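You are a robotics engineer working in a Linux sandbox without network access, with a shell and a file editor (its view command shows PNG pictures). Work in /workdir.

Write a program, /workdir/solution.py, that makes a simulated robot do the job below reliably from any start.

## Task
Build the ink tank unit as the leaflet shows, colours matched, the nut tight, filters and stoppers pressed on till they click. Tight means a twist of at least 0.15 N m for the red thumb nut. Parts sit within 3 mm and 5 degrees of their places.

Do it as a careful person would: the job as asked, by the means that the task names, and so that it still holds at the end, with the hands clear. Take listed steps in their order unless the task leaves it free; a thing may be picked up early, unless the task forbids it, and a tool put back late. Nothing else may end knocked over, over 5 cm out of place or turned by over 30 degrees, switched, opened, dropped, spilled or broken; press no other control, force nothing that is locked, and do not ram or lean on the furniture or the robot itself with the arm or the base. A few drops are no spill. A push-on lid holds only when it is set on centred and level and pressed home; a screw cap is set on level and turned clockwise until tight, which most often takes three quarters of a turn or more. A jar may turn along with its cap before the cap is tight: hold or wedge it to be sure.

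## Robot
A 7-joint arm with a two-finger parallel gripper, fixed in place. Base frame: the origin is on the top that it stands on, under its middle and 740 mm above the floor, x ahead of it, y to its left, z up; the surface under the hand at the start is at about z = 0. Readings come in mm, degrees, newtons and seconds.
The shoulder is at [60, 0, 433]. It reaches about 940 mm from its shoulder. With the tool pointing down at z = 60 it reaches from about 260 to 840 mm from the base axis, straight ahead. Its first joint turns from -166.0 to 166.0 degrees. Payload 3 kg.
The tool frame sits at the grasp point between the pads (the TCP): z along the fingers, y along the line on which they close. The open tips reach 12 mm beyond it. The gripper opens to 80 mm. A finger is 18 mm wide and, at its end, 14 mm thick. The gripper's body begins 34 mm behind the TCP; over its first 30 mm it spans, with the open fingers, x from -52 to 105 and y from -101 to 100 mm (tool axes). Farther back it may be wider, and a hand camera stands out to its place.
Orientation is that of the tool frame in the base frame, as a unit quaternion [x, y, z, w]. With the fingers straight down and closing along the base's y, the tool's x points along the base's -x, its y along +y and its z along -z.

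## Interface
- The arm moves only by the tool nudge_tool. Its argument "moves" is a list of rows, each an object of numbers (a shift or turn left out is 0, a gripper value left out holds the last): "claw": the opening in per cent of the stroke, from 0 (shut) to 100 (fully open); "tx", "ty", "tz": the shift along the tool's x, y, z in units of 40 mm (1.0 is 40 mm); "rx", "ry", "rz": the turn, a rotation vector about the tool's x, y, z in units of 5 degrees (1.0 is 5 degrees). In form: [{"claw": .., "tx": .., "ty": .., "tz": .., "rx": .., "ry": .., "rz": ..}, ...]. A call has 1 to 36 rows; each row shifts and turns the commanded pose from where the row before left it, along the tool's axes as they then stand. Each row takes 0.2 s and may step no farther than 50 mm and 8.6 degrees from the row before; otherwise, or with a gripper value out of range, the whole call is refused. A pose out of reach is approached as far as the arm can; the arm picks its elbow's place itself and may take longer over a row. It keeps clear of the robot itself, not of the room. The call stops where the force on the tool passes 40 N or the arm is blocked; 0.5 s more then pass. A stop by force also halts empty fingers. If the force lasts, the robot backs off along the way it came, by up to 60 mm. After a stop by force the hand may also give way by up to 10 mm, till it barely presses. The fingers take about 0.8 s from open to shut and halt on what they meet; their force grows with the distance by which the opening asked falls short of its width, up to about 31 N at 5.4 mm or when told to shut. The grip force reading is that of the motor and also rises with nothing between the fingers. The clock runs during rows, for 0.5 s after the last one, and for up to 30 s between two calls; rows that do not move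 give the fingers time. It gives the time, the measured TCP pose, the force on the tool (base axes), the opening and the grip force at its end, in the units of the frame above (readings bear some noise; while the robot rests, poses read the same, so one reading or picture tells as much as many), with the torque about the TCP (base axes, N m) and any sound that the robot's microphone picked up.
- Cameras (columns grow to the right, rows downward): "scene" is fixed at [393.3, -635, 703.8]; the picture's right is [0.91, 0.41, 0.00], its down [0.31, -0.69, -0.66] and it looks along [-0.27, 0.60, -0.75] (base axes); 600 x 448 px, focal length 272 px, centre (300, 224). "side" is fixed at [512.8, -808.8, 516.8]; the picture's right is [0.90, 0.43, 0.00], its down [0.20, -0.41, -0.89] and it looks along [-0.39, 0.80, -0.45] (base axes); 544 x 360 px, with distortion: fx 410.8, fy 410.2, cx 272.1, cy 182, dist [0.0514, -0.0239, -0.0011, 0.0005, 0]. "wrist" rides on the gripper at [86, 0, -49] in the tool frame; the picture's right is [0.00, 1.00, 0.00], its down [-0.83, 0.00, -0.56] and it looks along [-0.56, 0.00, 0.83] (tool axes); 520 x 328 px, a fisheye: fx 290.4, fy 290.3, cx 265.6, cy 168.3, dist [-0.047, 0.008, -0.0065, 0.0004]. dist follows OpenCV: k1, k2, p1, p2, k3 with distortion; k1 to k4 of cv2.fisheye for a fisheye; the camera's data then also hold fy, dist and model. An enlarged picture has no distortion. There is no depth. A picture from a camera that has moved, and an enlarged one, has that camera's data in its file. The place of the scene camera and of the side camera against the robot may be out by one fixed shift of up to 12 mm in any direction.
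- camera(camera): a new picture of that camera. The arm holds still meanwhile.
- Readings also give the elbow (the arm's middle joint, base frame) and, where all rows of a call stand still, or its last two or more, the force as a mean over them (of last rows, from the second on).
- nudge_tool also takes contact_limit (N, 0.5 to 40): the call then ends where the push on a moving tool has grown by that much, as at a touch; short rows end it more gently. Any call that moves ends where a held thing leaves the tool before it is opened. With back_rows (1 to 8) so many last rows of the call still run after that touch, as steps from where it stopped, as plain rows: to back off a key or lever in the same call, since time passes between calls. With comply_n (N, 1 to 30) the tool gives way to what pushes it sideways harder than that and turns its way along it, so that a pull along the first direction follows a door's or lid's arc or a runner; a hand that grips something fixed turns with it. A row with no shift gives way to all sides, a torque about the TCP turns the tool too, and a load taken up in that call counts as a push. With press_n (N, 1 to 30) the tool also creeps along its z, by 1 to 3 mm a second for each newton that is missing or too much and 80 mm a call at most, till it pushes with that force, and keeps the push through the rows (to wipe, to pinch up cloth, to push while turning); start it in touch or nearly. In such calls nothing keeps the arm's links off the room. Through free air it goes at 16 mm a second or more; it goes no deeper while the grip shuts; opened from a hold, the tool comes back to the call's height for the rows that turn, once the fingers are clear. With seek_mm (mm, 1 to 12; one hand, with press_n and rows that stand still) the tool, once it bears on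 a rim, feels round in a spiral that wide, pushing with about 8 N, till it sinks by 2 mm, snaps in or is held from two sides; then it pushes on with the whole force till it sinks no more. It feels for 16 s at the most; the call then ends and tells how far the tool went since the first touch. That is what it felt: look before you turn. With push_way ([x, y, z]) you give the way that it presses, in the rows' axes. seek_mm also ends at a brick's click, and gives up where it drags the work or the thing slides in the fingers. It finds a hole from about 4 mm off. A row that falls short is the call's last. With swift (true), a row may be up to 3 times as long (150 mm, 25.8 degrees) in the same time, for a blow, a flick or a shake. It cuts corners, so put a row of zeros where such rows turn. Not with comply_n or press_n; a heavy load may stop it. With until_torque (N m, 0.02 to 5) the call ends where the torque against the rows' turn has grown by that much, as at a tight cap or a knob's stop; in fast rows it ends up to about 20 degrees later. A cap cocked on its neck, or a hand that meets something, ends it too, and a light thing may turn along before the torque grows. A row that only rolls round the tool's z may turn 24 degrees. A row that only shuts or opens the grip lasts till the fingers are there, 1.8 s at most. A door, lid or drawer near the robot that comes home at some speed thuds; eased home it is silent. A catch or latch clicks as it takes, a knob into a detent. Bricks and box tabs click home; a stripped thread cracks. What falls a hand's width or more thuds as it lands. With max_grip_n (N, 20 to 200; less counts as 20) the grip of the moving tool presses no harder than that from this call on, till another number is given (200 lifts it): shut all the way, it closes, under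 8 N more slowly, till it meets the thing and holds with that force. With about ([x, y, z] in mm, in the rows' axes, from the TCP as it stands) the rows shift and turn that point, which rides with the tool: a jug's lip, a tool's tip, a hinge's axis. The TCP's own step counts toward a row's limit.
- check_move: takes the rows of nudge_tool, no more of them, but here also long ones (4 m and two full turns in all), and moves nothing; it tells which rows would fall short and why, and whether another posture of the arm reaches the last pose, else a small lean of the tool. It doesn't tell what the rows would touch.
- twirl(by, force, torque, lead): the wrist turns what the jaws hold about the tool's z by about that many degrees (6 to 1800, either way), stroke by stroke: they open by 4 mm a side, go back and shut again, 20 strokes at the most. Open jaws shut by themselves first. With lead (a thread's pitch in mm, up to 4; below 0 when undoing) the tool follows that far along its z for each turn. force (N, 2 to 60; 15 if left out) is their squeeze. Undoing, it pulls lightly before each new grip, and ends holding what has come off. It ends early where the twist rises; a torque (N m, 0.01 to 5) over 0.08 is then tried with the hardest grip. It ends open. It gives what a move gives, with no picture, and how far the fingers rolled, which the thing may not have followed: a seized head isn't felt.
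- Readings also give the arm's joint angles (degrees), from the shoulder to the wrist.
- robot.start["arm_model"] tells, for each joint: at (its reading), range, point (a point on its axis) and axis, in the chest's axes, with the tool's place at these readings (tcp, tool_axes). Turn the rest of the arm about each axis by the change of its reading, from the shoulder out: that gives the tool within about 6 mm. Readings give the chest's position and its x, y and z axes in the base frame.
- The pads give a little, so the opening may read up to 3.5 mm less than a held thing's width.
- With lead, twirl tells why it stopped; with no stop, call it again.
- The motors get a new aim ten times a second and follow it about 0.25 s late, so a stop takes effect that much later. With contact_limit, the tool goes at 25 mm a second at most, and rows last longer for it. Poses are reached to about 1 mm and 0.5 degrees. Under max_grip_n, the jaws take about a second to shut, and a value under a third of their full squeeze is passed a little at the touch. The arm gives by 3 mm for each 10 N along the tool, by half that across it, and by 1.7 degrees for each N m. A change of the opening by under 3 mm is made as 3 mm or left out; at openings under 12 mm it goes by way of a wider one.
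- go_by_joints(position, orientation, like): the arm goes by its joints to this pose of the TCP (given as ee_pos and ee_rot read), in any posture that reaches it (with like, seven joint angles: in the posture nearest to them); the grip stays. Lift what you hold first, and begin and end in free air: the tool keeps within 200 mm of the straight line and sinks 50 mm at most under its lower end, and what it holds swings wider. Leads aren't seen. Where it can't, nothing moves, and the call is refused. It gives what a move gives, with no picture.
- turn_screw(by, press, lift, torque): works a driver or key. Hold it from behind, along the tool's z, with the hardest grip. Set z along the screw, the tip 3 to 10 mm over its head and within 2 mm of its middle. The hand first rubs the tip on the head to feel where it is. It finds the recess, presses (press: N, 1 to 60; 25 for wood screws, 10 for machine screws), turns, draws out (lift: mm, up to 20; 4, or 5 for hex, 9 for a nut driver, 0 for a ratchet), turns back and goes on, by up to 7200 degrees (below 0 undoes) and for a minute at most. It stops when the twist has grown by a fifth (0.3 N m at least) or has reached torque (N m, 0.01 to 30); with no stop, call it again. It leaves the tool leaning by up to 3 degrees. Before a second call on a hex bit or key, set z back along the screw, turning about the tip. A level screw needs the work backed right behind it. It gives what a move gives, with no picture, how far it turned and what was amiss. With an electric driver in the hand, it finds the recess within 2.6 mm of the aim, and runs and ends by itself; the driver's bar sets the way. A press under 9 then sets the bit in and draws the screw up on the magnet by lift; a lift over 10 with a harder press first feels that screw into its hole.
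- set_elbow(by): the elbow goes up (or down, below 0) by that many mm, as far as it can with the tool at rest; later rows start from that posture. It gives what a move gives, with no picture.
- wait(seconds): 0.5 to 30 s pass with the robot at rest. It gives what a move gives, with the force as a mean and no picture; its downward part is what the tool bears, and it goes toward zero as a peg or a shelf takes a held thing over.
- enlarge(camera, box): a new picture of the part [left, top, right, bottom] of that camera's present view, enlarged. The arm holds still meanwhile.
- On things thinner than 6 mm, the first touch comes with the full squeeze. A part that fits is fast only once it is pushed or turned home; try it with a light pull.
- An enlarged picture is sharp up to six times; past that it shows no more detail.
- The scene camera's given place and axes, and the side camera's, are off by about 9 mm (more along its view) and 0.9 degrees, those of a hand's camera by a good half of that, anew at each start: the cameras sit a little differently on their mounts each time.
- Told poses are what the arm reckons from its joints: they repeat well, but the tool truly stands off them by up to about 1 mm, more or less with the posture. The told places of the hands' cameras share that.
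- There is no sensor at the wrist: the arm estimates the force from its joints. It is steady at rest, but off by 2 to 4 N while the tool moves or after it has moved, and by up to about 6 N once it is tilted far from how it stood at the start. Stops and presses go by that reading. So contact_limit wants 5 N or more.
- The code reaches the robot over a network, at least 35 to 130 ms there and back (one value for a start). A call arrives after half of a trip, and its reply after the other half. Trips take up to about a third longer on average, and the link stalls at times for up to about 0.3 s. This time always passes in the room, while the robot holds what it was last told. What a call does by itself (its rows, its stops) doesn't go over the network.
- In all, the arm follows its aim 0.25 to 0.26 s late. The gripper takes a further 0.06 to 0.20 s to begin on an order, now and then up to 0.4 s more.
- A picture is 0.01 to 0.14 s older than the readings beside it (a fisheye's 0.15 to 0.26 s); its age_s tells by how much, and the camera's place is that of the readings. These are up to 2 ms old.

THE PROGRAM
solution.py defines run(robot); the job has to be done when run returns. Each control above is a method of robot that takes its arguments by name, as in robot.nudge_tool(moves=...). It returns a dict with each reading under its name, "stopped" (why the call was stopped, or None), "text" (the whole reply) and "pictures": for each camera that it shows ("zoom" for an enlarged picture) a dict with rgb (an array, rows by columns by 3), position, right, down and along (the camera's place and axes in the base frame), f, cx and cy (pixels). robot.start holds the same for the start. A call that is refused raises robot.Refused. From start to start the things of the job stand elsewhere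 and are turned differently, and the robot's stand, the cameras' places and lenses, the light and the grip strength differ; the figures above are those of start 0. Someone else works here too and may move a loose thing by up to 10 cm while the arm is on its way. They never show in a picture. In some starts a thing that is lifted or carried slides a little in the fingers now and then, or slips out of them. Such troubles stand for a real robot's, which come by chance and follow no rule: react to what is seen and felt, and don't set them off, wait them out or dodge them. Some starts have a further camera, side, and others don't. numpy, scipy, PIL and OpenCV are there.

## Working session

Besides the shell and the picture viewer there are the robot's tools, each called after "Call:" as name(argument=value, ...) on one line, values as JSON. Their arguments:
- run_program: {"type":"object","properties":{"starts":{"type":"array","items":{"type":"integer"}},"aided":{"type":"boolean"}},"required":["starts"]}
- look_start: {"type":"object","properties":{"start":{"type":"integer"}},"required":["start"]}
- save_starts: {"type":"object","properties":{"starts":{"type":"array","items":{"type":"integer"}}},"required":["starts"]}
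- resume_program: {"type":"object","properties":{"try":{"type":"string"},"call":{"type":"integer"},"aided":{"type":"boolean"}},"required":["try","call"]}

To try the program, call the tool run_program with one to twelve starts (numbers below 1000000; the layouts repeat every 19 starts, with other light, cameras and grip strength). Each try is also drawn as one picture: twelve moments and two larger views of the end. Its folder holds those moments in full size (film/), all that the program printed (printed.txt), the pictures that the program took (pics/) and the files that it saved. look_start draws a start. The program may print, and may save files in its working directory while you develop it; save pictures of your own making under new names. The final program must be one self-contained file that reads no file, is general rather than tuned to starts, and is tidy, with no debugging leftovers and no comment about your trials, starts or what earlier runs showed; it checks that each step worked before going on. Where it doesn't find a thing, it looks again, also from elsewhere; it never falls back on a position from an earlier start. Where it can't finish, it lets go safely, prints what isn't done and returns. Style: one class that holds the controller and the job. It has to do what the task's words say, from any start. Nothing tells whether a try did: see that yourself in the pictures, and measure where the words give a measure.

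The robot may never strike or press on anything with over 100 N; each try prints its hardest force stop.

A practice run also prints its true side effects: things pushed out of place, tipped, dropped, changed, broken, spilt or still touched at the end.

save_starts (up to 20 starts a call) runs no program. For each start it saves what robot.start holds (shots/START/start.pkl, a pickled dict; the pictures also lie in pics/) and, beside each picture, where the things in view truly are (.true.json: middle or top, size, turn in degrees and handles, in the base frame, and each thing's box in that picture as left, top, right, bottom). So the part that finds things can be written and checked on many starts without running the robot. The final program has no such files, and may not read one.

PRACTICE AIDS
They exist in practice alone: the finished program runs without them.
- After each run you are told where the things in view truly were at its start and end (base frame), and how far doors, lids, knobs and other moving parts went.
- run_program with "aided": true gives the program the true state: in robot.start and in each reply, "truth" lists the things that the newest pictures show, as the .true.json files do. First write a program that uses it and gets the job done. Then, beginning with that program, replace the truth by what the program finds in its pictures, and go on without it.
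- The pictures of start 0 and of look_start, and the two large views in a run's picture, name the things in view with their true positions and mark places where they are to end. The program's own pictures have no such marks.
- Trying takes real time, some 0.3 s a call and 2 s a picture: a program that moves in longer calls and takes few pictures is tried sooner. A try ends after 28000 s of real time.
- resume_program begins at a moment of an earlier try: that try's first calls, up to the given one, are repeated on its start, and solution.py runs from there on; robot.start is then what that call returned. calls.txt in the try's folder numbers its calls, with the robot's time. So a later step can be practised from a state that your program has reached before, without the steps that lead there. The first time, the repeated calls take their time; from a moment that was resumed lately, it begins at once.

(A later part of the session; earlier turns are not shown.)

View /tmp/a.png

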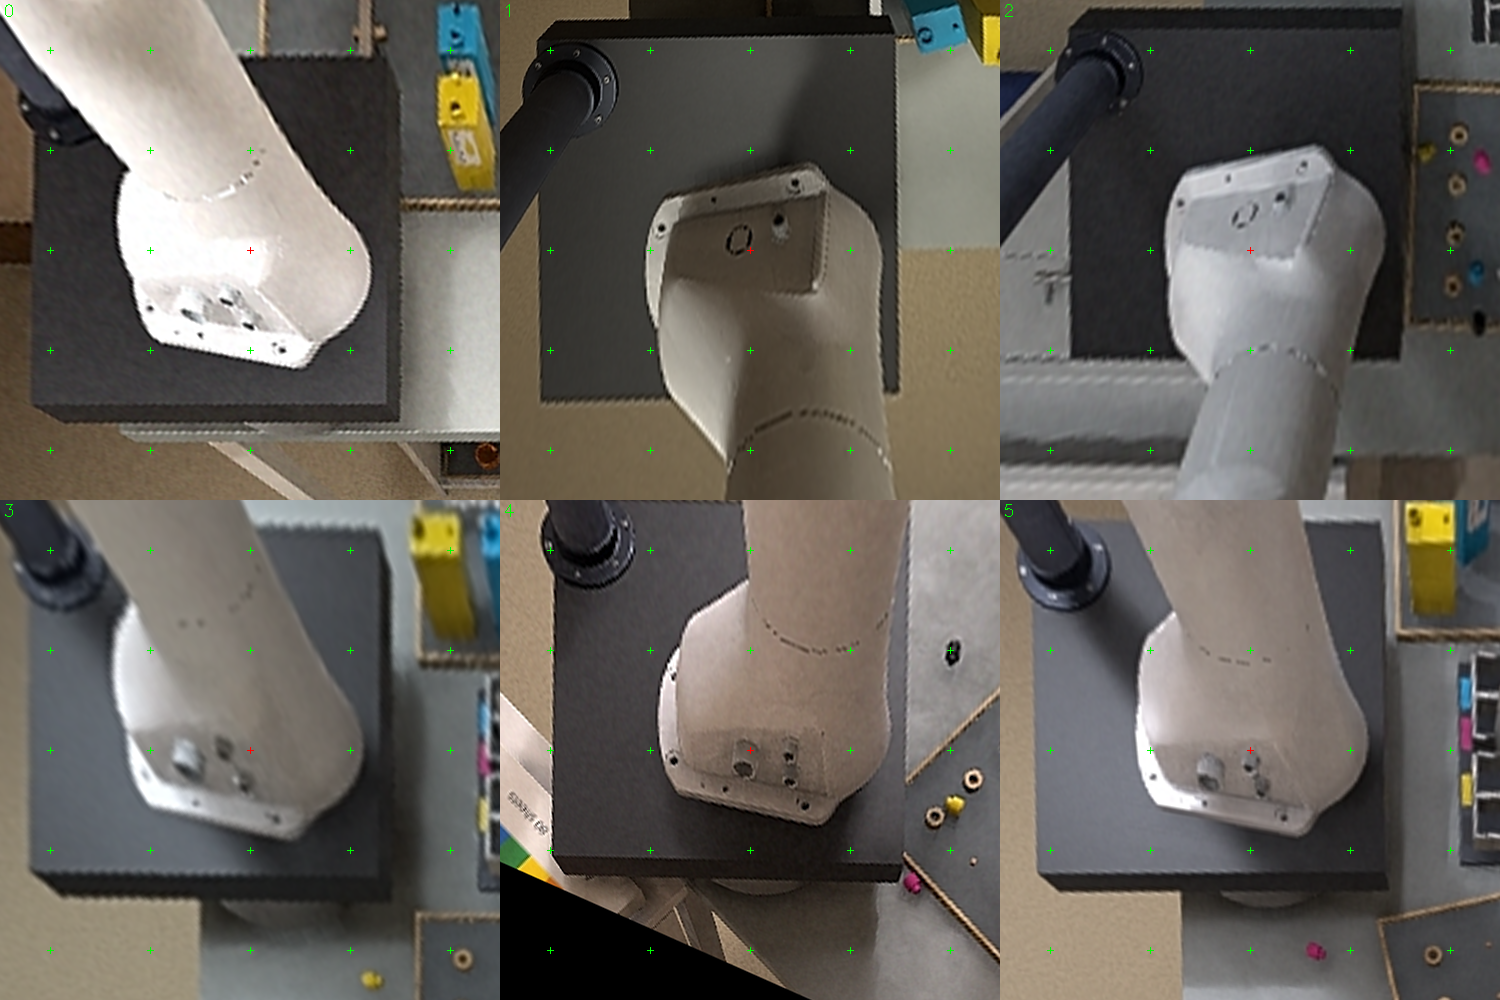

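```bash
cd /workdir && ls && cat mk.sh && cat src/a_head.py && cat src/c_motion.py
```

```text
__pycache__
dev
mk.sh
pics
runs
shots
solution.py
src
start0
truth.py
#!/bin/bash
cd /workdir; cat src/[a-y]_*.py "$@" > solution.py; python3 -m py_compile solution.py
"""Builds the ink tank unit: tanks, clamp bar, thumb nut, air filters, stoppers.

Lengths are in mm, angles in degrees, poses are 4 x 4 matrices in the base frame.
"""
from types import SimpleNamespace

import cv2
import numpy as np
from scipy.spatial.transform import Rotation

COLOURS = ("cyan", "magenta", "yellow", "black")

# The unit, in the holder's frame: x along the row of bays, y to the back, z up from the table.
BAY_X = dict(zip(COLOURS, (-77.8, -32.0, 32.0, 77.8)))
BAY_HALF, BAY_WALL, BAY_FLOOR, BAY_RIM = (20.5, 25.6), 2.5, 8.0, 32.3
POST_TOP, STUD_TOP, THREAD_PITCH = 80.5, 105.0, 1.0
TANK_HALF, TANK_HEIGHT, TANK_ROUND, PORT_HEIGHT = (20.0, 25.0), 75.0, 2.0, 8.0
PORT_Y = {"stopper": -16.0, "filter": 16.0}
BAR_HALF, BAR_HOLE = (100.0, 6.5, 5.0), 3.7
LEAFLET_WIDTH, LEAFLET_RUN, LEAFLET_TOP, LEAFLET_DEPTH = 420.0, 135.0, 265.0, 193.0
TRAY_HALF, TRAY_RIM, TRAY_FLOOR, TRAY_TOP = (145.0, 155.0), 6.0, 6.0, 15.0

# Turned parts, from their lower end up: radius, foot, top, chamfer at the foot and at the top.
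TURNED = {
    "stopper": ((4.7, 0.0, 6.5, 1.2, 0.0), (8.0, 6.5, 19.5, 0.3, 1.5)),
    "filter": ((6.2, 0.0, 9.0, 0.5, 0.0), (8.5, 9.0, 19.0, 1.0, 1.0), (2.8, 19.0, 25.0, 0.0, 0.3)),
    "nut": ((12.1, 0.0, 15.0, 0.6, 0.6),),
}
MIDDLE = {"stopper": 13.0, "filter": 14.0, "nut": 7.5, "tank": 37.5, "bar": 0.0}

# The hand, in the tool's frame.
PAD_Z, FINGER_TIP = 3.7, 12.0


def pose(shift=(0, 0, 0), turn=(0, 0, 0)):
    """A pose from a shift and a rotation vector."""
    matrix = np.eye(4)
    matrix[:3, :3] = Rotation.from_rotvec(turn, degrees=True).as_matrix()
    matrix[:3, 3] = shift
    return matrix


def turn_of(matrix):
    """The rotation vector of a pose or of a stack of poses."""
    return Rotation.from_matrix(matrix[..., :3, :3]).as_rotvec(degrees=True)


def carry(matrix, points):
    """Points given in a pose's frame, in the frame that the pose is given in."""
    return np.asarray(points, float) @ matrix[:3, :3].T + matrix[:3, 3]


def unit(vector):
    vector = np.asarray(vector, float)
    return vector / (np.linalg.norm(vector, axis=-1, keepdims=True) + 1e-12)


def heading(vector):
    return np.degrees(np.arctan2(vector[1], vector[0]))


def raised(matrix, by):
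    return pose((0, 0, by)) @ matrix


def hand_pose(place, yaw, pitch=0.0, roll=0.0):
    """The tool pointing down with its camera trailing the heading yaw; pitch raises the camera."""
    return (pose(place, (0, 0, yaw)) @ pose(turn=(0, 180 + pitch, 0)) @ pose(turn=(roll, 0, 0)))


def box(low, high, frame=None, pad=0.0):
    """A box as its middle's pose and its half sizes."""
    low, high = np.array(low, float), np.array(high, float)
    middle = pose((low + high) / 2)
    return (middle if frame is None else frame @ middle), np.abs(high - low) / 2 + pad


def drum(radius, foot, top, frame=None, pad=0.0):
    """Four boxes that together make an eight-sided prism round a cylinder."""
    frame = np.eye(4) if frame is None else frame
    radius += pad
    return [box((-radius, -0.414 * radius, foot - pad), (radius, 0.414 * radius, top + pad),
                frame @ pose(turn=(0, 0, angle))) for angle in (0, 45, 90, 135)]


def box_gaps(frames, halves, others, most=40.0):
    """Least gap, up to `most`, between each of N sets of moving boxes and the other boxes."""
    gaps = np.full(len(frames), most)
    if not others:
        return gaps
    fixed, sizes = np.array([b[0] for b in others]), np.array([b[1] for b in others])
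    offset = np.einsum("bji,nabj->nabi", fixed[:, :3, :3],
                       frames[:, :, None, :3, 3] - fixed[:, :3, 3], optimize=True)
    reach = np.linalg.norm(np.maximum(np.abs(offset) - sizes, 0), axis=3)
    n, a, b = np.nonzero(reach < np.linalg.norm(halves, axis=1)[:, None] + most)
    own = np.einsum("pji,pjk->pki", fixed[b, :3, :3], frames[n, a, :3, :3])
    square = np.broadcast_to(np.eye(3), own.shape)
    crossed = np.cross(square[:, :, None], own[:, None]).reshape(-1, 9, 3)
    axes = unit(np.concatenate([square, own, crossed], axis=1))
    apart = (np.abs(axes @ offset[n, a, b][..., None]) - np.abs(axes) @ sizes[b][..., None]
             - np.abs(axes @ own.transpose(0, 2, 1)) @ halves[a][..., None])[..., 0]
    apart[np.linalg.norm(axes, axis=2) < 0.5] = -np.inf
    np.minimum.at(gaps, n, apart.max(axis=1))
    return gaps


class InkUnitBuilder:
    """The controller (kinematics, planning, moves, sight) and the job."""

    def __init__(self, robot):
        self.robot = robot
        self.things = {}
        self.fixtures = []
        self.held = None
        self.mount = np.eye(4)
        self.note(robot.start)
        self.opening = self.gap
        model = robot.start["arm_model"]
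        chest = np.array(robot.start["chest position"], float)
        self.zero, self.limits = np.array(model["at"]), np.array(model["range"])
        self.pivots, self.axes = np.array(model["point"]) + chest, unit(model["axis"])
        self.zero_tool = pose(np.array(model["tcp"]) + chest)
        self.zero_tool[:3, :3] = Rotation.from_matrix(np.array(model["tool_axes"]).T).as_matrix()

    def note(self, reply):
        """Keeps the readings of a reply."""
        self.tool = pose(reply["ee_pos"])
        self.tool[:3, :3] = Rotation.from_quat(reply["ee_rot"]).as_matrix()
        self.joints = np.array(reply["joint angles"], float)
        self.force = np.array(reply["force"], float)
        self.gap = reply["finger_gap"]
        return reply

    # ------------------------------------------------------------------ kinematics

    def forward(self, joints):
        """Tool poses, joint pivots and joint axes for rows of joint angles."""
        moved = np.tile(np.eye(4), (len(joints), 1, 1))
        pivots, axes = [], []
        for angle, pivot, axis in zip(np.radians(joints - self.zero).T, self.pivots, self.axes):
            pivots.append(moved[:, :3, :3] @ pivot + moved[:, :3, 3])
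            axes.append(moved[:, :3, :3] @ axis)
            skew = np.cross(np.eye(3), axis)
            step = np.tile(np.eye(4), (len(joints), 1, 1))
            step[:, :3, :3] += (np.sin(angle)[:, None, None] * skew
                                + (1 - np.cos(angle))[:, None, None] * (skew @ skew))
            step[:, :3, 3] = pivot - step[:, :3, :3] @ pivot
            moved = moved @ step
        return moved @ self.zero_tool, np.stack(pivots, 1), np.stack(axes, 1)

    def inverse(self, goals, seeds=None):
        """Elbow-up joint angles for tool poses, and how far they keep from the limits (< 0: none)."""
        goals = np.array(goals)
        low, high = self.limits.T
        if seeds is None:
            wrist = goals[:, :3, 3] - 200 * goals[:, :3, 2] - self.pivots[0]
            reach = np.hypot(wrist[:, 0], wrist[:, 1])
            joints = np.tile([0.0, 0, 0, 0, 0, 45, 0], (len(goals), 1))
            joints[:, 0] = np.degrees(np.arctan2(wrist[:, 1], wrist[:, 0]))
            joints[:, 1] = np.interp(reach, (300, 750), (0, 60))
            joints[:, 3] = np.interp(reach, (300, 750), (145, 65))
            left = np.linalg.inv(self.forward(joints)[0]) @ goals
            twist = np.degrees(np.arctan2(left[:, 1, 0] - left[:, 0, 1], left[:, 0, 0] + left[:, 1, 1]))
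            middle = self.limits[6].mean()
            joints[:, 6] = np.clip((twist - middle + 180) % 360 - 180 + middle, low[6], high[6])
        else:
            joints = np.array(np.broadcast_to(seeds, (len(goals), 7)), float)
        pull = np.array([0, 0, 0.25, 0, 0.06, 0, 0]) * (seeds is None)
        for count in range(45):
            tools, pivots, axes = self.forward(joints)
            miss = np.hstack([(goals[:, :3, 3] - tools[:, :3, 3]) / 250,
                              np.radians(turn_of(goals @ np.linalg.inv(tools)))])
            jacobian = np.concatenate([np.cross(axes, tools[:, None, :3, 3] - pivots) / 250, axes], 2)
            wish = (-pull * joints + 0.5 * np.maximum(low + 16 - joints, 0)
                    - 0.5 * np.maximum(joints - high + 16, 0)) * (count < 36)
            wish = np.radians(np.clip(wish, -8, 8))[..., None]
            normal = jacobian.transpose(0, 2, 1) @ jacobian + 2e-4 * np.eye(6)
            step = wish + jacobian @ np.linalg.solve(normal, miss[..., None] - jacobian.transpose(0, 2, 1) @ wish)
            step = np.degrees(step[..., 0])
            step /= np.maximum(1, np.abs(step).max(axis=1, keepdims=True) / 15)
            joints = np.clip(joints + step, low, high)
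        room = np.minimum(joints - low, high - joints).min(axis=1)
        return joints, np.where(np.linalg.norm(miss, axis=1) < 0.003, room, -1.0)

    # ------------------------------------------------------------------ clearance

    @staticmethod
    def solids(kind, frame, pad=0.0):
        """The boxes that a thing of this kind fills."""
        if kind in TURNED:
            return [b for radius, foot, top, _, _ in TURNED[kind] for b in drum(radius, foot, top, frame, pad)]
        if kind == "bar":
            return [box(-np.array(BAR_HALF), BAR_HALF, frame, pad)]
        if kind == "tank":
            (x, y), top = TANK_HALF, TANK_HEIGHT + PORT_HEIGHT
            return [box((-x, -y, 0), (x, y, TANK_HEIGHT), frame, pad),
                    box((-3, PORT_Y["filter"] - 3, TANK_HEIGHT), (3, PORT_Y["filter"] + 3, top), frame, pad),
                    *drum(7.5, TANK_HEIGHT, top, frame @ pose((0, PORT_Y["stopper"], 0)), pad)]
        if kind == "holder":
            return [box((-115, -45, 0), (115, 45, BAY_FLOOR), frame, pad),
                    box((-101, -28.5, 0), (101, 28.5, BAY_RIM), frame, pad),
                    box((-5, -5, 0), (5, 5, POST_TOP), frame, pad), box((-3, -3, 0), (3, 3, STUD_TOP), frame, pad)]
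        slope = np.degrees(np.arctan2(LEAFLET_TOP, LEAFLET_RUN))
        half, length = LEAFLET_WIDTH / 2, np.hypot(LEAFLET_RUN, LEAFLET_TOP)
        return [box((-half, 0, -110), (half, length, 0), frame @ pose(turn=(slope, 0, 0)), pad + 10),
                box((-2000, LEAFLET_DEPTH - 20, -100), (2000, 1000, 2000), frame)]

    def obstacles(self, *ignored):
        """The boxes of the table, the robot's stand and all known things but the ignored and the held one."""
        boxes = [box((-2000, -2000, -500), (2000, 2000, 0)), box((-212, -142, 62), (147, 217, 102)),
                 box((-100, -95, 100), (100, 95, 125)), *drum(125, 0, 62),
                 *drum(72, 100, 300, pose(self.pivots[0] * (1, 1, 0))),
                 *drum(95, 300, 490, pose(self.pivots[0] * (1, 1, 0))),
                 box((-220, 120, 100), (-120, 220, 1500)), *self.fixtures]
        for thing in self.things.values():
            if thing is not self.held and not any(thing is other for other in ignored):
                boxes += self.solids(thing.kind, thing.pose, thing.doubt)
        return boxes

    @staticmethod
    def hand_boxes(opening, closed=None):
        """The hand's boxes, with a margin on all but the fingers, which may sweep to `closed`."""
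        inner, outer = (opening if closed is None else closed) / 2, opening / 2
        boxes = [box((-19, -101, -60), (19, 101, -34), pad=2), box((-26, -101, -80), (26, 101, -48), pad=2),
                 box((-32, -104, -140), (32, 104, -66), pad=3), box((-52, -18, -76), (-20, 18, -42), pad=2),
                 box((-17, -16, -26), (17, 16, 1), pose((86, 0, -49), (0, -34, 0)), 4),
                 box((20, -8, -100), (90, 8, -66), pad=3), box((-48, -48, -262), (48, 48, -100), pad=6)]
        for side in (1, -1):
            boxes += [box((-8.7, side * inner, -6), (8.7, side * (outer + 13.6), FINGER_TIP)),
                      box((-9.5, side * (inner + 6), -14), (9.5, side * (outer + 19), -6)),
                      box((-10.5, side * (inner + 6), -34), (10.5, side * (outer + 26), -14))]
        return boxes

    def clearance(self, tools, boxes, opening, closed=None, load=(), joints=None):
        """Least gap to the boxes for each tool pose: of the hand, its load and, given joints, the forearm."""
        parts = self.hand_boxes(opening, closed) + list(load)
        frames = np.array(tools)[:, None] @ np.array([b[0] for b in parts])
        halves = np.array([b[1] for b in parts])
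        if joints is not None:
            _, pivots, axes = self.forward(joints)
            forearm = np.tile(np.eye(4), (len(frames), 1, 1, 1))
            forearm[:, 0, :3, :3] = np.stack([np.cross(axes[:, 5], axes[:, 4]), axes[:, 5], axes[:, 4]], 2)
            forearm[:, 0, :3, 3] = pivots[:, 5] - 36 * axes[:, 5] - 50 * axes[:, 4]
            frames, halves = np.concatenate([frames, forearm], 1), np.vstack([halves, (52, 94, 102)])
        return np.concatenate([box_gaps(frames[i:i + 64], halves, boxes) for i in range(0, len(frames), 64)])

    def load(self):
        """The held thing's boxes in the tool's frame."""
        return self.solids(self.held.kind, self.held.grip, 1.0) if self.held else []

    # ------------------------------------------------------------------ moves

    def rows(self, goal, step=30.0, turn=6.0, start=None):
        """Rows that lead straight to the goal."""
        change = np.linalg.inv(self.tool if start is None else start) @ goal
        shift, twist = change[:3, 3], turn_of(change)
        count = int(np.ceil(max(np.linalg.norm(shift) / step, np.linalg.norm(twist) / turn, 1e-6)))
        rows = []
        for done in range(count):
            local = pose(turn=twist * done / count)[:3, :3].T @ shift
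            values = np.concatenate([local / 40, twist / 5]) / count
            rows.append(dict(zip(("tx", "ty", "tz", "rx", "ry", "rz"), values.tolist())))
        return rows

    def nudge(self, rows, **options):
        for first in range(0, len(rows), 36):
            reply = self.note(self.robot.nudge_tool(moves=rows[first:first + 36], **options))
            if reply["stopped"]:
                break
        return reply

    def line(self, goal, step=30.0, **options):
        return self.nudge(self.rows(goal, step), **options)

    def rest(self, seconds=0.5):
        return self.note(self.robot.wait(seconds=seconds))

    def set_opening(self, opening, **options):
        self.opening = opening
        return self.nudge([{"claw": float(np.clip(opening / 0.8, 0, 100))}], **options)

    def path_gaps(self, stations, boxes):
        """Gaps along straight joint moves through the stations."""
        path = []
        for first, second in zip(stations, stations[1:]):
            ends = self.forward(np.array([first, second]))[0][:, :3, 3]
            count = 3 + int(np.abs(second - first).max() / 6 + np.linalg.norm(ends[1] - ends[0]) / 20)
            path.append(np.linspace(first, second, count))
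        path = np.vstack(path)
        return self.clearance(self.forward(path)[0], boxes, max(self.opening, self.gap), load=self.load(), joints=path)

    def route(self, joints):
        """Stations of a clear way by the joints from here to there, or None."""
        boxes = self.obstacles()
        ends = np.array([self.joints, joints])
        tools = self.forward(ends)[0]
        ways = [[]]
        for height in (150, 200, 260, 330, 400):
            lifts = [raised(tool, max(0.0, height - tool[2, 3])) for tool in tools]
            above, room = self.inverse(lifts, ends)
            for side in (0, 1):
                if room[side] < 1:
                    lifts[side][:2, 3] = self.pivots[0, :2] + 450 * unit(lifts[side][:2, 3] - self.pivots[0, :2])
                    above[side] = self.inverse([lifts[side]], ends[side])[0][0]
            between = np.array([0, -10, 0, 145, 0, 45, 0]) + above.mean(axis=0) * (1, 0, 0, 0, 0, 0, 1)
            between[0] += above[:, 2].mean()
            ways += [[above[0]], [above[1]], list(above), [above[0], between, above[1]]]
        best, best_gap = None, 0.0
        for way in ways:
            stations = [ends[0], *way, ends[1]]
            gaps = self.path_gaps(stations, boxes)
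            count = np.arange(len(gaps))
            wanted = np.minimum(np.minimum(gaps[0] - 1 + 2 * count, gaps[-1] - 1 + 2 * count[::-1]), 25)
            if np.all(gaps >= wanted):
                return stations
            least = np.min(gaps - np.minimum(wanted, 8))
            if least > best_gap:
                best, best_gap = stations, least
        return best

    def travel(self, joints):
        """Goes by the joints to a posture, round all known things. Tells whether it got there."""
        stations = self.route(joints)
        if stations is None:
            return False
        for first, second in zip(stations, stations[1:]):
            if np.abs(second - first).max() < 0.5:
                continue
            hops = 1 + int(np.abs(second - first)[:6].max() / 60)
            for like in np.linspace(first, second, hops + 1)[1:]:
                goal = self.forward(like[None])[0][0]
                try:
                    reply = self.note(self.robot.go_by_joints(
                        position=goal[:3, 3].tolist(), like=like.tolist(),
                        orientation=Rotation.from_matrix(goal[:3, :3]).as_quat().tolist()))
                except self.robot.Refused as refusal:
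                    print("refused", refusal)
                    return False
                if reply["stopped"]:
                    return False
        return True
```

```bash
cd /workdir && cat dev/x1.py && cat dev/e5.py && ls runs && cat dev/mont.py && cat truth.py
```

```text
def truth_things(b,truth):
    for t in truth:
        n=t['name']; c=np.array(t['centre'],float); col=n.split()[0]
        if n=='ink tank holder': k,T,key='holder',pose((c[0],c[1],0),(0,0,t['yaw'])),'holder'
        elif n.endswith('ink tank'): k,T,key='tank',pose((c[0],c[1],t['foot_top_z'][0]),(0,0,t['yaw'])),col+' tank'
        elif n=='clamp bar': k,T,key='bar',pose(c,(0,0,t['yaw'])),'bar'
        elif n=='red thumb nut': k,T,key='nut',pose((c[0],c[1],t['foot_top_z'][0])),'nut'
        elif 'leaflet' in n: k,T,key='leaflet',pose((c[0],c[1],0),(0,0,t['yaw']))@pose((0,-96.5,0)),'leaflet'
        elif 'tray' in n: continue
        else:
            k=n.split()[-1]; key=col+' '+k; L=TURNED[k][-1][2]
            T=pose(c,(0,0,t['yaw']+180))@pose(turn=(0,t['tilt'],0))@pose((0,0,-L/2))
        b.things[key]=SimpleNamespace(kind=k,colour=col,pose=T,doubt=0.5)

import time,pickle
np.set_printoptions(precision=2,suppress=True,linewidth=150)
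def goto(b,T):
    q,room=b.inverse([T])
    if room[0]<0: raise RuntimeError('no ik %s'%q)
    ok=b.travel(q[0])
    if not ok: raise RuntimeError('no way')
def say(b,tag,r):
    extra=[l for l in r['text'].split('\n') if not l.startswith(('time','ee_','force','ft_','finger','gripper','joint','elbow','chest'))]
    print(tag,b.tool[:3,3],'F',b.force,'M',r['ft_torque'],'gap',b.gap,r['gripper_force'],extra)
SHOTS=[]
def snap(b,X,mag,tag=''):
    b.rest(); t=carry(np.linalg.inv(b.tool),X)-[85.4,1.8,-42.7]
    v=np.array([t[1],-.826*t[0]-.5636*t[2],-.5636*t[0]+.826*t[2]])
    r=np.hypot(v[0],v[1]); th=np.arctan2(r,v[2]); th*=1-.047*th**2+.008*th**4
    u=np.array([265.6,168.3])+290.4*th*v[:2]/max(r,1e-9); h=np.array([260,25])/mag; h[1]=min(h[1],20); u=np.clip(u,h,[520,328]-h)
    r=b.robot.enlarge(camera='wrist',box=[int(a) for a in (*(u-h),*(u+h))])
    SHOTS.append(dict(tag=tag,cam='zoom',pic=r['pictures']['zoom'],p=b.tool[:3,3].copy(),R=b.tool[:3,:3].copy(),gap=b.gap)); pickle.dump(SHOTS,open('shots.pkl','wb'))
def snapf(b,X,c='scene',mag=6,tag=''):
    P=b.robot.start['pictures'].get(c) or b.robot.camera(camera=c)['pictures'][c]; d=np.array(X)-P['position']; H,W=P['rgb'].shape[:2]
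    u=np.array([P['cx'],P['cy']])+P['f']*np.array([d@P['right'],d@P['down']])/(d@P['along'])
    h=np.array([W,H])/2/mag; u=np.clip(u,h,[W,H]-h)
    r=b.robot.enlarge(camera=c,box=[int(a) for a in (*(u-h),*(u+h))])
    SHOTS.append(dict(tag=tag,cam='zoom',pic=r['pictures']['zoom'],p=b.tool[:3,3].copy(),R=b.tool[:3,:3].copy(),gap=b.gap,fixed=True)); pickle.dump(SHOTS,open('shots.pkl','wb'))
def run(robot):
    b=InkUnitBuilder(robot); truth_things(b,robot.start['truth']); H=pose((399.5,265.6,0.5),(0,0,0.2))
    for col in ('magenta','black'):
        t=b.things[col+' tank']; 
        if col=='magenta': t.pose=pose((435.8,373.1,0.5),(0,0,-107.5))
        else: t.pose=pose((-.4,-.6,0.5))@t.pose
        G=hand_pose((0,0,70),180); T=t.pose@G
        b.set_opening(62); goto(b,raised(T,40)); b.line(T,15); say(b,'shut',b.set_opening(0))
        t.grip=np.linalg.inv(b.tool)@t.pose; b.held=t
        say(b,'lift',b.line(raised(T,50)))
        P=H@pose((BAY_X[col],0,8))@G
        goto(b,raised(P,60)); b.line(raised(P,28)); snap(b,carry(P,(0,0,40)),2.5,'hover'); say(b,'hover',b.rest())
        say(b,'in',b.line(raised(P,-2),step=2,contact_limit=8)); say(b,'in',b.rest())
        b.set_opening(62); b.held=None; t.pose=H@pose((BAY_X[col],0,8)); b.line(raised(P,60))
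    for nm,col in (('magenta stopper','magenta'),('cyan filter','black')):
        t=b.things[nm]; k=t.kind; a=t.pose[:3,2]; c=carry(t.pose,(0,0,MIDDLE[k]+1)); floor=c[2]-8.25
        T=hand_pose((0,0,0),heading(a),50)
        T[:3,3]=c-np.array([.4,.4,0])-PAD_Z*T[:3,2]; T[2,3]=floor+0.5+15.3
        print('clear',b.clearance([T],b.obstacles(t),26))
        b.set_opening(26); goto(b,raised(T,50)); snap(b,c,4,'pre'); b.line(raised(T,8)); say(b,'down',b.line(T,step=2,contact_limit=6)); snap(b,c,4,'down')
        say(b,'shut',b.set_opening(0)); snap(b,c,4,'shut')
        t.grip=np.linalg.inv(b.tool)@t.pose; b.held=t
        say(b,'lift',b.line(raised(T,50))); snap(b,carry(b.tool,(0,0,4)),4,'lifted')
        port=carry(b.things[col+' tank'].pose,(0,PORT_Y[k],83))
        P=hand_pose((0,0,0),90,-40); P[:3,3]=port-P[:3,:3]@t.grip[:3,3]
        goto(b,raised(P,50)); b.line(raised(P,4)); snap(b,port,4,'hover'); snapf(b,port,'side',6,'hover'); say(b,'hover',b.rest())
        for z in (0,-1,-2,-3,-4,-5,-6,-7,-8,-9,-10):
            cmd=globals().get('cmd') if z else raised(P,4)
            r=b.nudge(b.rows(raised(P,z),1,start=cmd)); globals()['cmd']=raised(P,z); say(b,'z%d %.1f'%(z,b.tool[2,3]-P[2,3]),r)
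            if abs(b.force[2])>26: break
        snap(b,port,4,'in'); snapf(b,port,'side',6,'in')
        b.line(raised(b.tool,1)); b.set_opening(24); b.held=None; t.pose=pose(port-[0,0,6]); b.line(raised(b.tool,40)); snap(b,port,4,'after')
002_start4
003_start4
004_start4
005_start4
006_start4
007_start4
008_start4
import cv2,numpy as np,pickle,sys
def mont(ims,cols,w,h,out='/tmp/a.png',labels=None):
    o=[]
    for k,i in enumerate(ims):
        s=min(w/i.shape[1],h/i.shape[0]); i=cv2.resize(i,None,fx=s,fy=s,interpolation=cv2.INTER_AREA if s<1 else cv2.INTER_CUBIC)
        c=np.zeros((h,w,3),np.uint8); c[:i.shape[0],:i.shape[1]]=i[:h,:w]
        cv2.putText(c,str(labels[k] if labels else k),(3,16),0,.55,(0,255,0),1); o.append(c)
    while len(o)%cols: o.append(np.zeros((h,w,3),np.uint8))
    cv2.imwrite(out,np.vstack([np.hstack(o[i:i+cols]) for i in range(0,len(o),cols)]))
if __name__=='__main__':
    S=pickle.load(open(sys.argv[1]+'/shots.pkl','rb'))
    idx=eval(sys.argv[2]) if len(sys.argv)>2 else range(len(S))
    cols=int(sys.argv[3]) if len(sys.argv)>3 else 3
    w=int(sys.argv[4]) if len(sys.argv)>4 else 520; h=int(sys.argv[5]) if len(sys.argv)>5 else w
    mont([S[i]['pic']['rgb'][:,:,::-1] for i in idx],cols,w,h,labels=[f"{i} {S[i]['tag']}" for i in idx])
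    print(len(S),[(i,S[i]['pic']['rgb'].shape[:2],S[i]['pic']['f']) for i in idx])
import json,glob,pickle
def truth(s):
    T={}
    for f in sorted(glob.glob(f'/workdir/shots/{s}/pics/*.true.json')):
        for t in json.load(open(f))['things']:
            T.setdefault(t['name'],t)
    return T
if __name__=='__main__':
  for s in range(19):
    d=pickle.load(open(f'shots/{s}/start.pkl','rb'))
    print('---',s,d['ee_pos'],d['ee_rot'],d['joint angles'],d['chest position'],[ (c,d['pictures'][c]['position'].tolist(),d['pictures'][c]['f']) for c in d['pictures']])
    for n,t in truth(s).items(): print('  ',n,t['centre'],t['size'],t['yaw'],t['tilt'],t['foot_top_z'])
```

```bash
cd /workdir && cat runs/008_start4/printed.txt | head -50; cat runs/008_start4/calls.txt | head -30; python3 truth.py | sed -n '/--- 4 /,/--- 5 /p'; cat dev/fit0.py; ls dev
```

```text
shut [435.5 373.8  71.1] F [-1.9 -0.6  2.4] M [0.13, -0.33, -0.09] gap 49.2 31.2 ['mean force: [-1.89, -0.63, 2.45]']
lift [435.5 372.2 119.9] F [-0.4  1.1 -1.6] M [-0.15, -0.18, 0.14] gap 49.2 30.9 []
Traceback (most recent call last):
  File "solution.py", line 392, in run
    goto(b,raised(P,60)); b.line(raised(P,28)); snap(b,carry(P,(0,0,40)),2.5,'hover'); say(b,'hover',b.rest())
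    ~~~~^^^^^^^^^^^^^^^^
  File "solution.py", line 363, in goto
    if not ok: raise RuntimeError('no way')
               ^^^^^^^^^^^^^^^^^^^^^^^^^^^^
RuntimeError: no way
1 1.0 s nudge_tool
2 3.7 s go_by_joints
3 4.9 s nudge_tool
4 6.5 s nudge_tool
5 7.5 s nudge_tool
--- 4 [341.8, 322.4, 317.1] [0.001, 1.0, 0.0, 0.0] [45.9, -10.2, 3.0, 149.0, 0.8, 41.3, 48.3] [0.0, 0.0, 433.0] [('scene', [393.2, -482.6, 706.2], 308.9), ('wrist', [257.5, 322.5, 365.4], 290.4), ('side', [1209.0, 30.2, 448.2], 422.4)]
   ink tank holder [400.0, 266.0, 53.0] [230.0, 90.0, 105.0] 0.0 0 [0.0, 105.0]
   cyan ink tank [210.0, 269.0, 48.0] [40.0, 50.0, 83.0] 0.0 0 [6.0, 89.0]
   magenta ink tank [436.0, 374.0, 42.0] [40.0, 50.0, 83.0] -108.0 0 [0.0, 83.0]
   yellow ink tank [210.0, 195.0, 48.0] [40.0, 50.0, 83.0] 0.0 0 [6.0, 89.0]
   black ink tank [332.0, 382.0, 42.0] [40.0, 50.0, 83.0] -172.0 0 [0.0, 83.0]
   clamp bar [90.0, 286.0, 19.0] [200.0, 13.0, 10.0] 90.0 0 [14.0, 24.0]
   cyan stopper [746.0, 249.0, 14.0] [16.0, 16.0, 20.0] 91.0 90 [6.0, 22.0]
   cyan air filter [738.0, 297.0, 15.0] [17.0, 17.0, 25.0] -107.0 90 [6.0, 23.0]
   magenta stopper [603.0, 75.0, 8.0] [16.0, 16.0, 20.0] 118.0 90 [0.0, 16.0]
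   magenta air filter [750.0, 384.0, 15.0] [17.0, 17.0, 25.0] 86.0 90 [6.0, 23.0]
   yellow stopper [684.0, 179.0, 14.0] [16.0, 16.0, 20.0] -147.0 90 [6.0, 22.0]
   yellow air filter [409.0, 448.0, 9.0] [17.0, 17.0, 25.0] 60.0 90 [0.0, 17.0]
   black stopper [689.0, 235.0, 14.0] [16.0, 16.0, 20.0] -86.0 90 [6.0, 22.0]
   black air filter [714.0, 343.0, 15.0] [17.0, 17.0, 25.0] -12.0 90 [6.0, 23.0]
   red thumb nut [638.0, 298.0, 14.0] [25.0, 24.0, 15.0] 140.0 0 [6.0, 21.0]
   ink unit leaflet [400.0, 586.0, 133.0] [420.0, 193.0, 265.0] 0.0 0 [0.0, 265.0]
--- 5 [331.3, 335.1, 331.6] [0.0, 1.0, 0.0, 0.0] [49.9, -11.5, 1.1, 147.7, 0.3, 43.8, 50.8] [0.1, 0.1, 432.8] [('scene', [58.4, -481.1, 709.2], 294.7), ('wrist', [246.7, 335.2, 379.9], 290.4), ('side', [752.7, 981.3, 406.5], 428.2)]
import numpy as np, cv2, pickle, sys
from scipy.spatial.transform import Rotation as Rot
from scipy.optimize import least_squares
from scipy.ndimage import map_coordinates
sys.path.insert(0,'/workdir/dev')
from mont import mont
def Rz(a): return Rot.from_euler('z',a,degrees=True).as_matrix()
def load(r): return pickle.load(open(f'/workdir/runs/{r}/shots.pkl','rb'))
def cam(s,cal):
    p=s['pic']; A=np.array([p['right'],p['down'],p['along']]).T
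    if s.get('fixed'): return np.array(p['position']),A
    R=s['R']
    return p['position']+R@cal[:3], R@Rot.from_rotvec(np.radians(cal[3:6])).as_matrix()@R.T@A
def proj(s,cal,X):
    c,A=cam(s,cal); v=(X-c)@A; p=s['pic']
    return p['f']*v[...,:2]/v[...,2:]+[p['cx']-.5,p['cy']-.5]
def ray(s,cal,u):
    c,A=cam(s,cal); p=s['pic']; d=A@[(u[0]+.5-p['cx'])/p['f'],(u[1]+.5-p['cy'])/p['f'],1]; return c,d/np.linalg.norm(d)
def tri(obs,cal):
    M=np.zeros((3,3));b=np.zeros(3)
    for s,u in obs:
        c,d=ray(s,cal,u); Q=np.eye(3)-np.outer(d,d); M+=Q;b+=Q@c
    return np.linalg.solve(M,b)
def seg(a,b,n=8,m=.12):
    a=np.array(a,float);b=np.array(b,float);t=np.linspace(m,1-m,n)[:,None]
    return a+(b-a)*t, np.tile((b-a)/np.linalg.norm(b-a),(n,1))
def rect(x0,x1,y0,y1,z,n=6):
    c=[(x0,y0,z),(x1,y0,z),(x1,y1,z),(x0,y1,z)]; return [seg(c[i],c[(i+1)%4],n) for i in range(4)]
def circ(c,r,n=32):
    a=np.arange(n)*2*np.pi/n; return np.array(c)+r*np.c_[np.cos(a),np.sin(a),0*a], np.c_[-np.sin(a),np.cos(a),0*a]
def sil(c,r,z0,z1,eye,n=6):
    e=eye[:2]-c[:2]; a=np.arctan2(e[1],e[0]); b=np.arccos(min(r/np.linalg.norm(e),.999))
    return [seg([c[0]+r*np.cos(a+k*b),c[1]+r*np.sin(a+k*b),z0],[c[0]+r*np.cos(a+k*b),c[1]+r*np.sin(a+k*b),z1],n) for k in (1,-1)]
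def cat(L): return np.vstack([l[0] for l in L]),np.vstack([l[1] for l in L])
def hidden(eye,P,boxes=(),cyls=(),eps=.15):
    d=P-eye; h=np.zeros(len(P),bool)
    for lo,hi in boxes:
        with np.errstate(all='ignore'):
            a=(np.array(lo)+eps-eye)/d;b=(np.array(hi)-eps-eye)/d
        t0=np.minimum(a,b).max(1);t1=np.maximum(a,b).min(1); h|=(t0<t1)&(t0<1)&(t1>0)
    for x,y,r,z0,z1 in cyls:
        o=eye[:2]-[x,y];A=(d[:,:2]**2).sum(1);B=d[:,:2]@o;D=B*B-A*(o@o-(r-eps)**2);q=np.sqrt(np.maximum(D,0))
        a=(z0+eps-eye[2])/d[:,2];b=(z1-eps-eye[2])/d[:,2]
        t0=np.maximum((-B-q)/A,np.minimum(a,b));t1=np.minimum((-B+q)/A,np.maximum(a,b)); h|=(D>0)&(t0<t1)&(t0<1)
    return h
def fit(shots,model,par,free,ranges=(10,6,4,3,2,2),draw=None,prior={}):
    # model(par,eye_world,shot)->P,T,visible
    par=dict(par)
    def cal(p): return np.array([p['c%d'%i] for i in range(6)])
    ims=[cv2.GaussianBlur(np.sqrt(s['pic']['rgb'].astype(np.float32)),(0,0),.8) for s in shots]
    for L in ranges:
        M=[]
        for s,im in zip(shots,ims):
            P,T,vis=model(par,cam(s,cal(par))[0],s); u=proj(s,cal(par),P); t=proj(s,cal(par),P+.1*T)-u
            t/=np.linalg.norm(t,axis=1)[:,None]+1e-9; n=np.c_[-t[:,1],t[:,0]]
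            k=np.arange(-L-1,L+1.01,.25); q=u[:,None]+k[None,:,None]*n[:,None]
            v=sum(np.stack([map_coordinates(im[...,c],[q[...,1]+w*t[:,None,1],q[...,0]+w*t[:,None,0]],order=1) for c in range(3)],-1) for w in (-1.5,0,1.5))/3
            g=np.linalg.norm(v[:,4:]-v[:,:-4],axis=2); kk=k[2:-2]; j=(g*np.exp(-kk**2/(2*(1.2*L)**2))).argmax(1)
            r=np.arange(len(j)); ok=vis&(j>0)&(j<len(kk)-1)&(g[r,j]>.15)&(q.min((1,2))>2)&(q[...,0].max(1)<im.shape[1]-3)&(q[...,1].max(1)<im.shape[0]-3)
            for _ in range(4):
                j=np.clip(j,1,len(kk)-2); j=j+np.argmax(np.c_[g[r,j-1],g[r,j],g[r,j+1]],1)-1
            M.append((ok,u+kk[j][:,None]*n,n))
        def res(x):
            p=dict(par,**dict(zip(free,x))); o=[]
            for s,(ok,m,n) in zip(shots,M):
                P=model(p,cam(s,cal(p))[0],s)[0]; o.append(((proj(s,cal(p),P)-m)*n).sum(1)[ok])
            o.append((x-x0)*.05); return np.concatenate(o)
        x0=np.array([par[k] for k in free],float)
        r=least_squares(res,x0,loss='cauchy',f_scale=max(.5,L/5),max_nfev=15); par.update(zip(free,r.x))
    print('med',np.median(np.abs(r.fun)).round(3),len(r.fun),{k:round(float(par[k]),2) for k in free})
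    if draw:
        out=[]
        for s in shots:
            im=cv2.resize(s['pic']['rgb'][:,:,::-1],None,fx=2,fy=2,interpolation=cv2.INTER_CUBIC); P,T,vis=model(par,cam(s,cal(par))[0],s)
            for u in proj(s,cal(par),P)[vis]: cv2.circle(im,tuple(int(a) for a in np.round((u*2+.5)*8)),12,(0,255,0),-1,cv2.LINE_AA,3)
            out.append(im)
        mont(out,*draw)
    return par
base.py
e1.py
e2.py
e3.py
e4.py
e5.py
fit0.py
m1.py
m2.py
m3.py
m4.py
m5.py
m6.py
m7.py
mont.py
par.pkl
par2.pkl
x1.py
```

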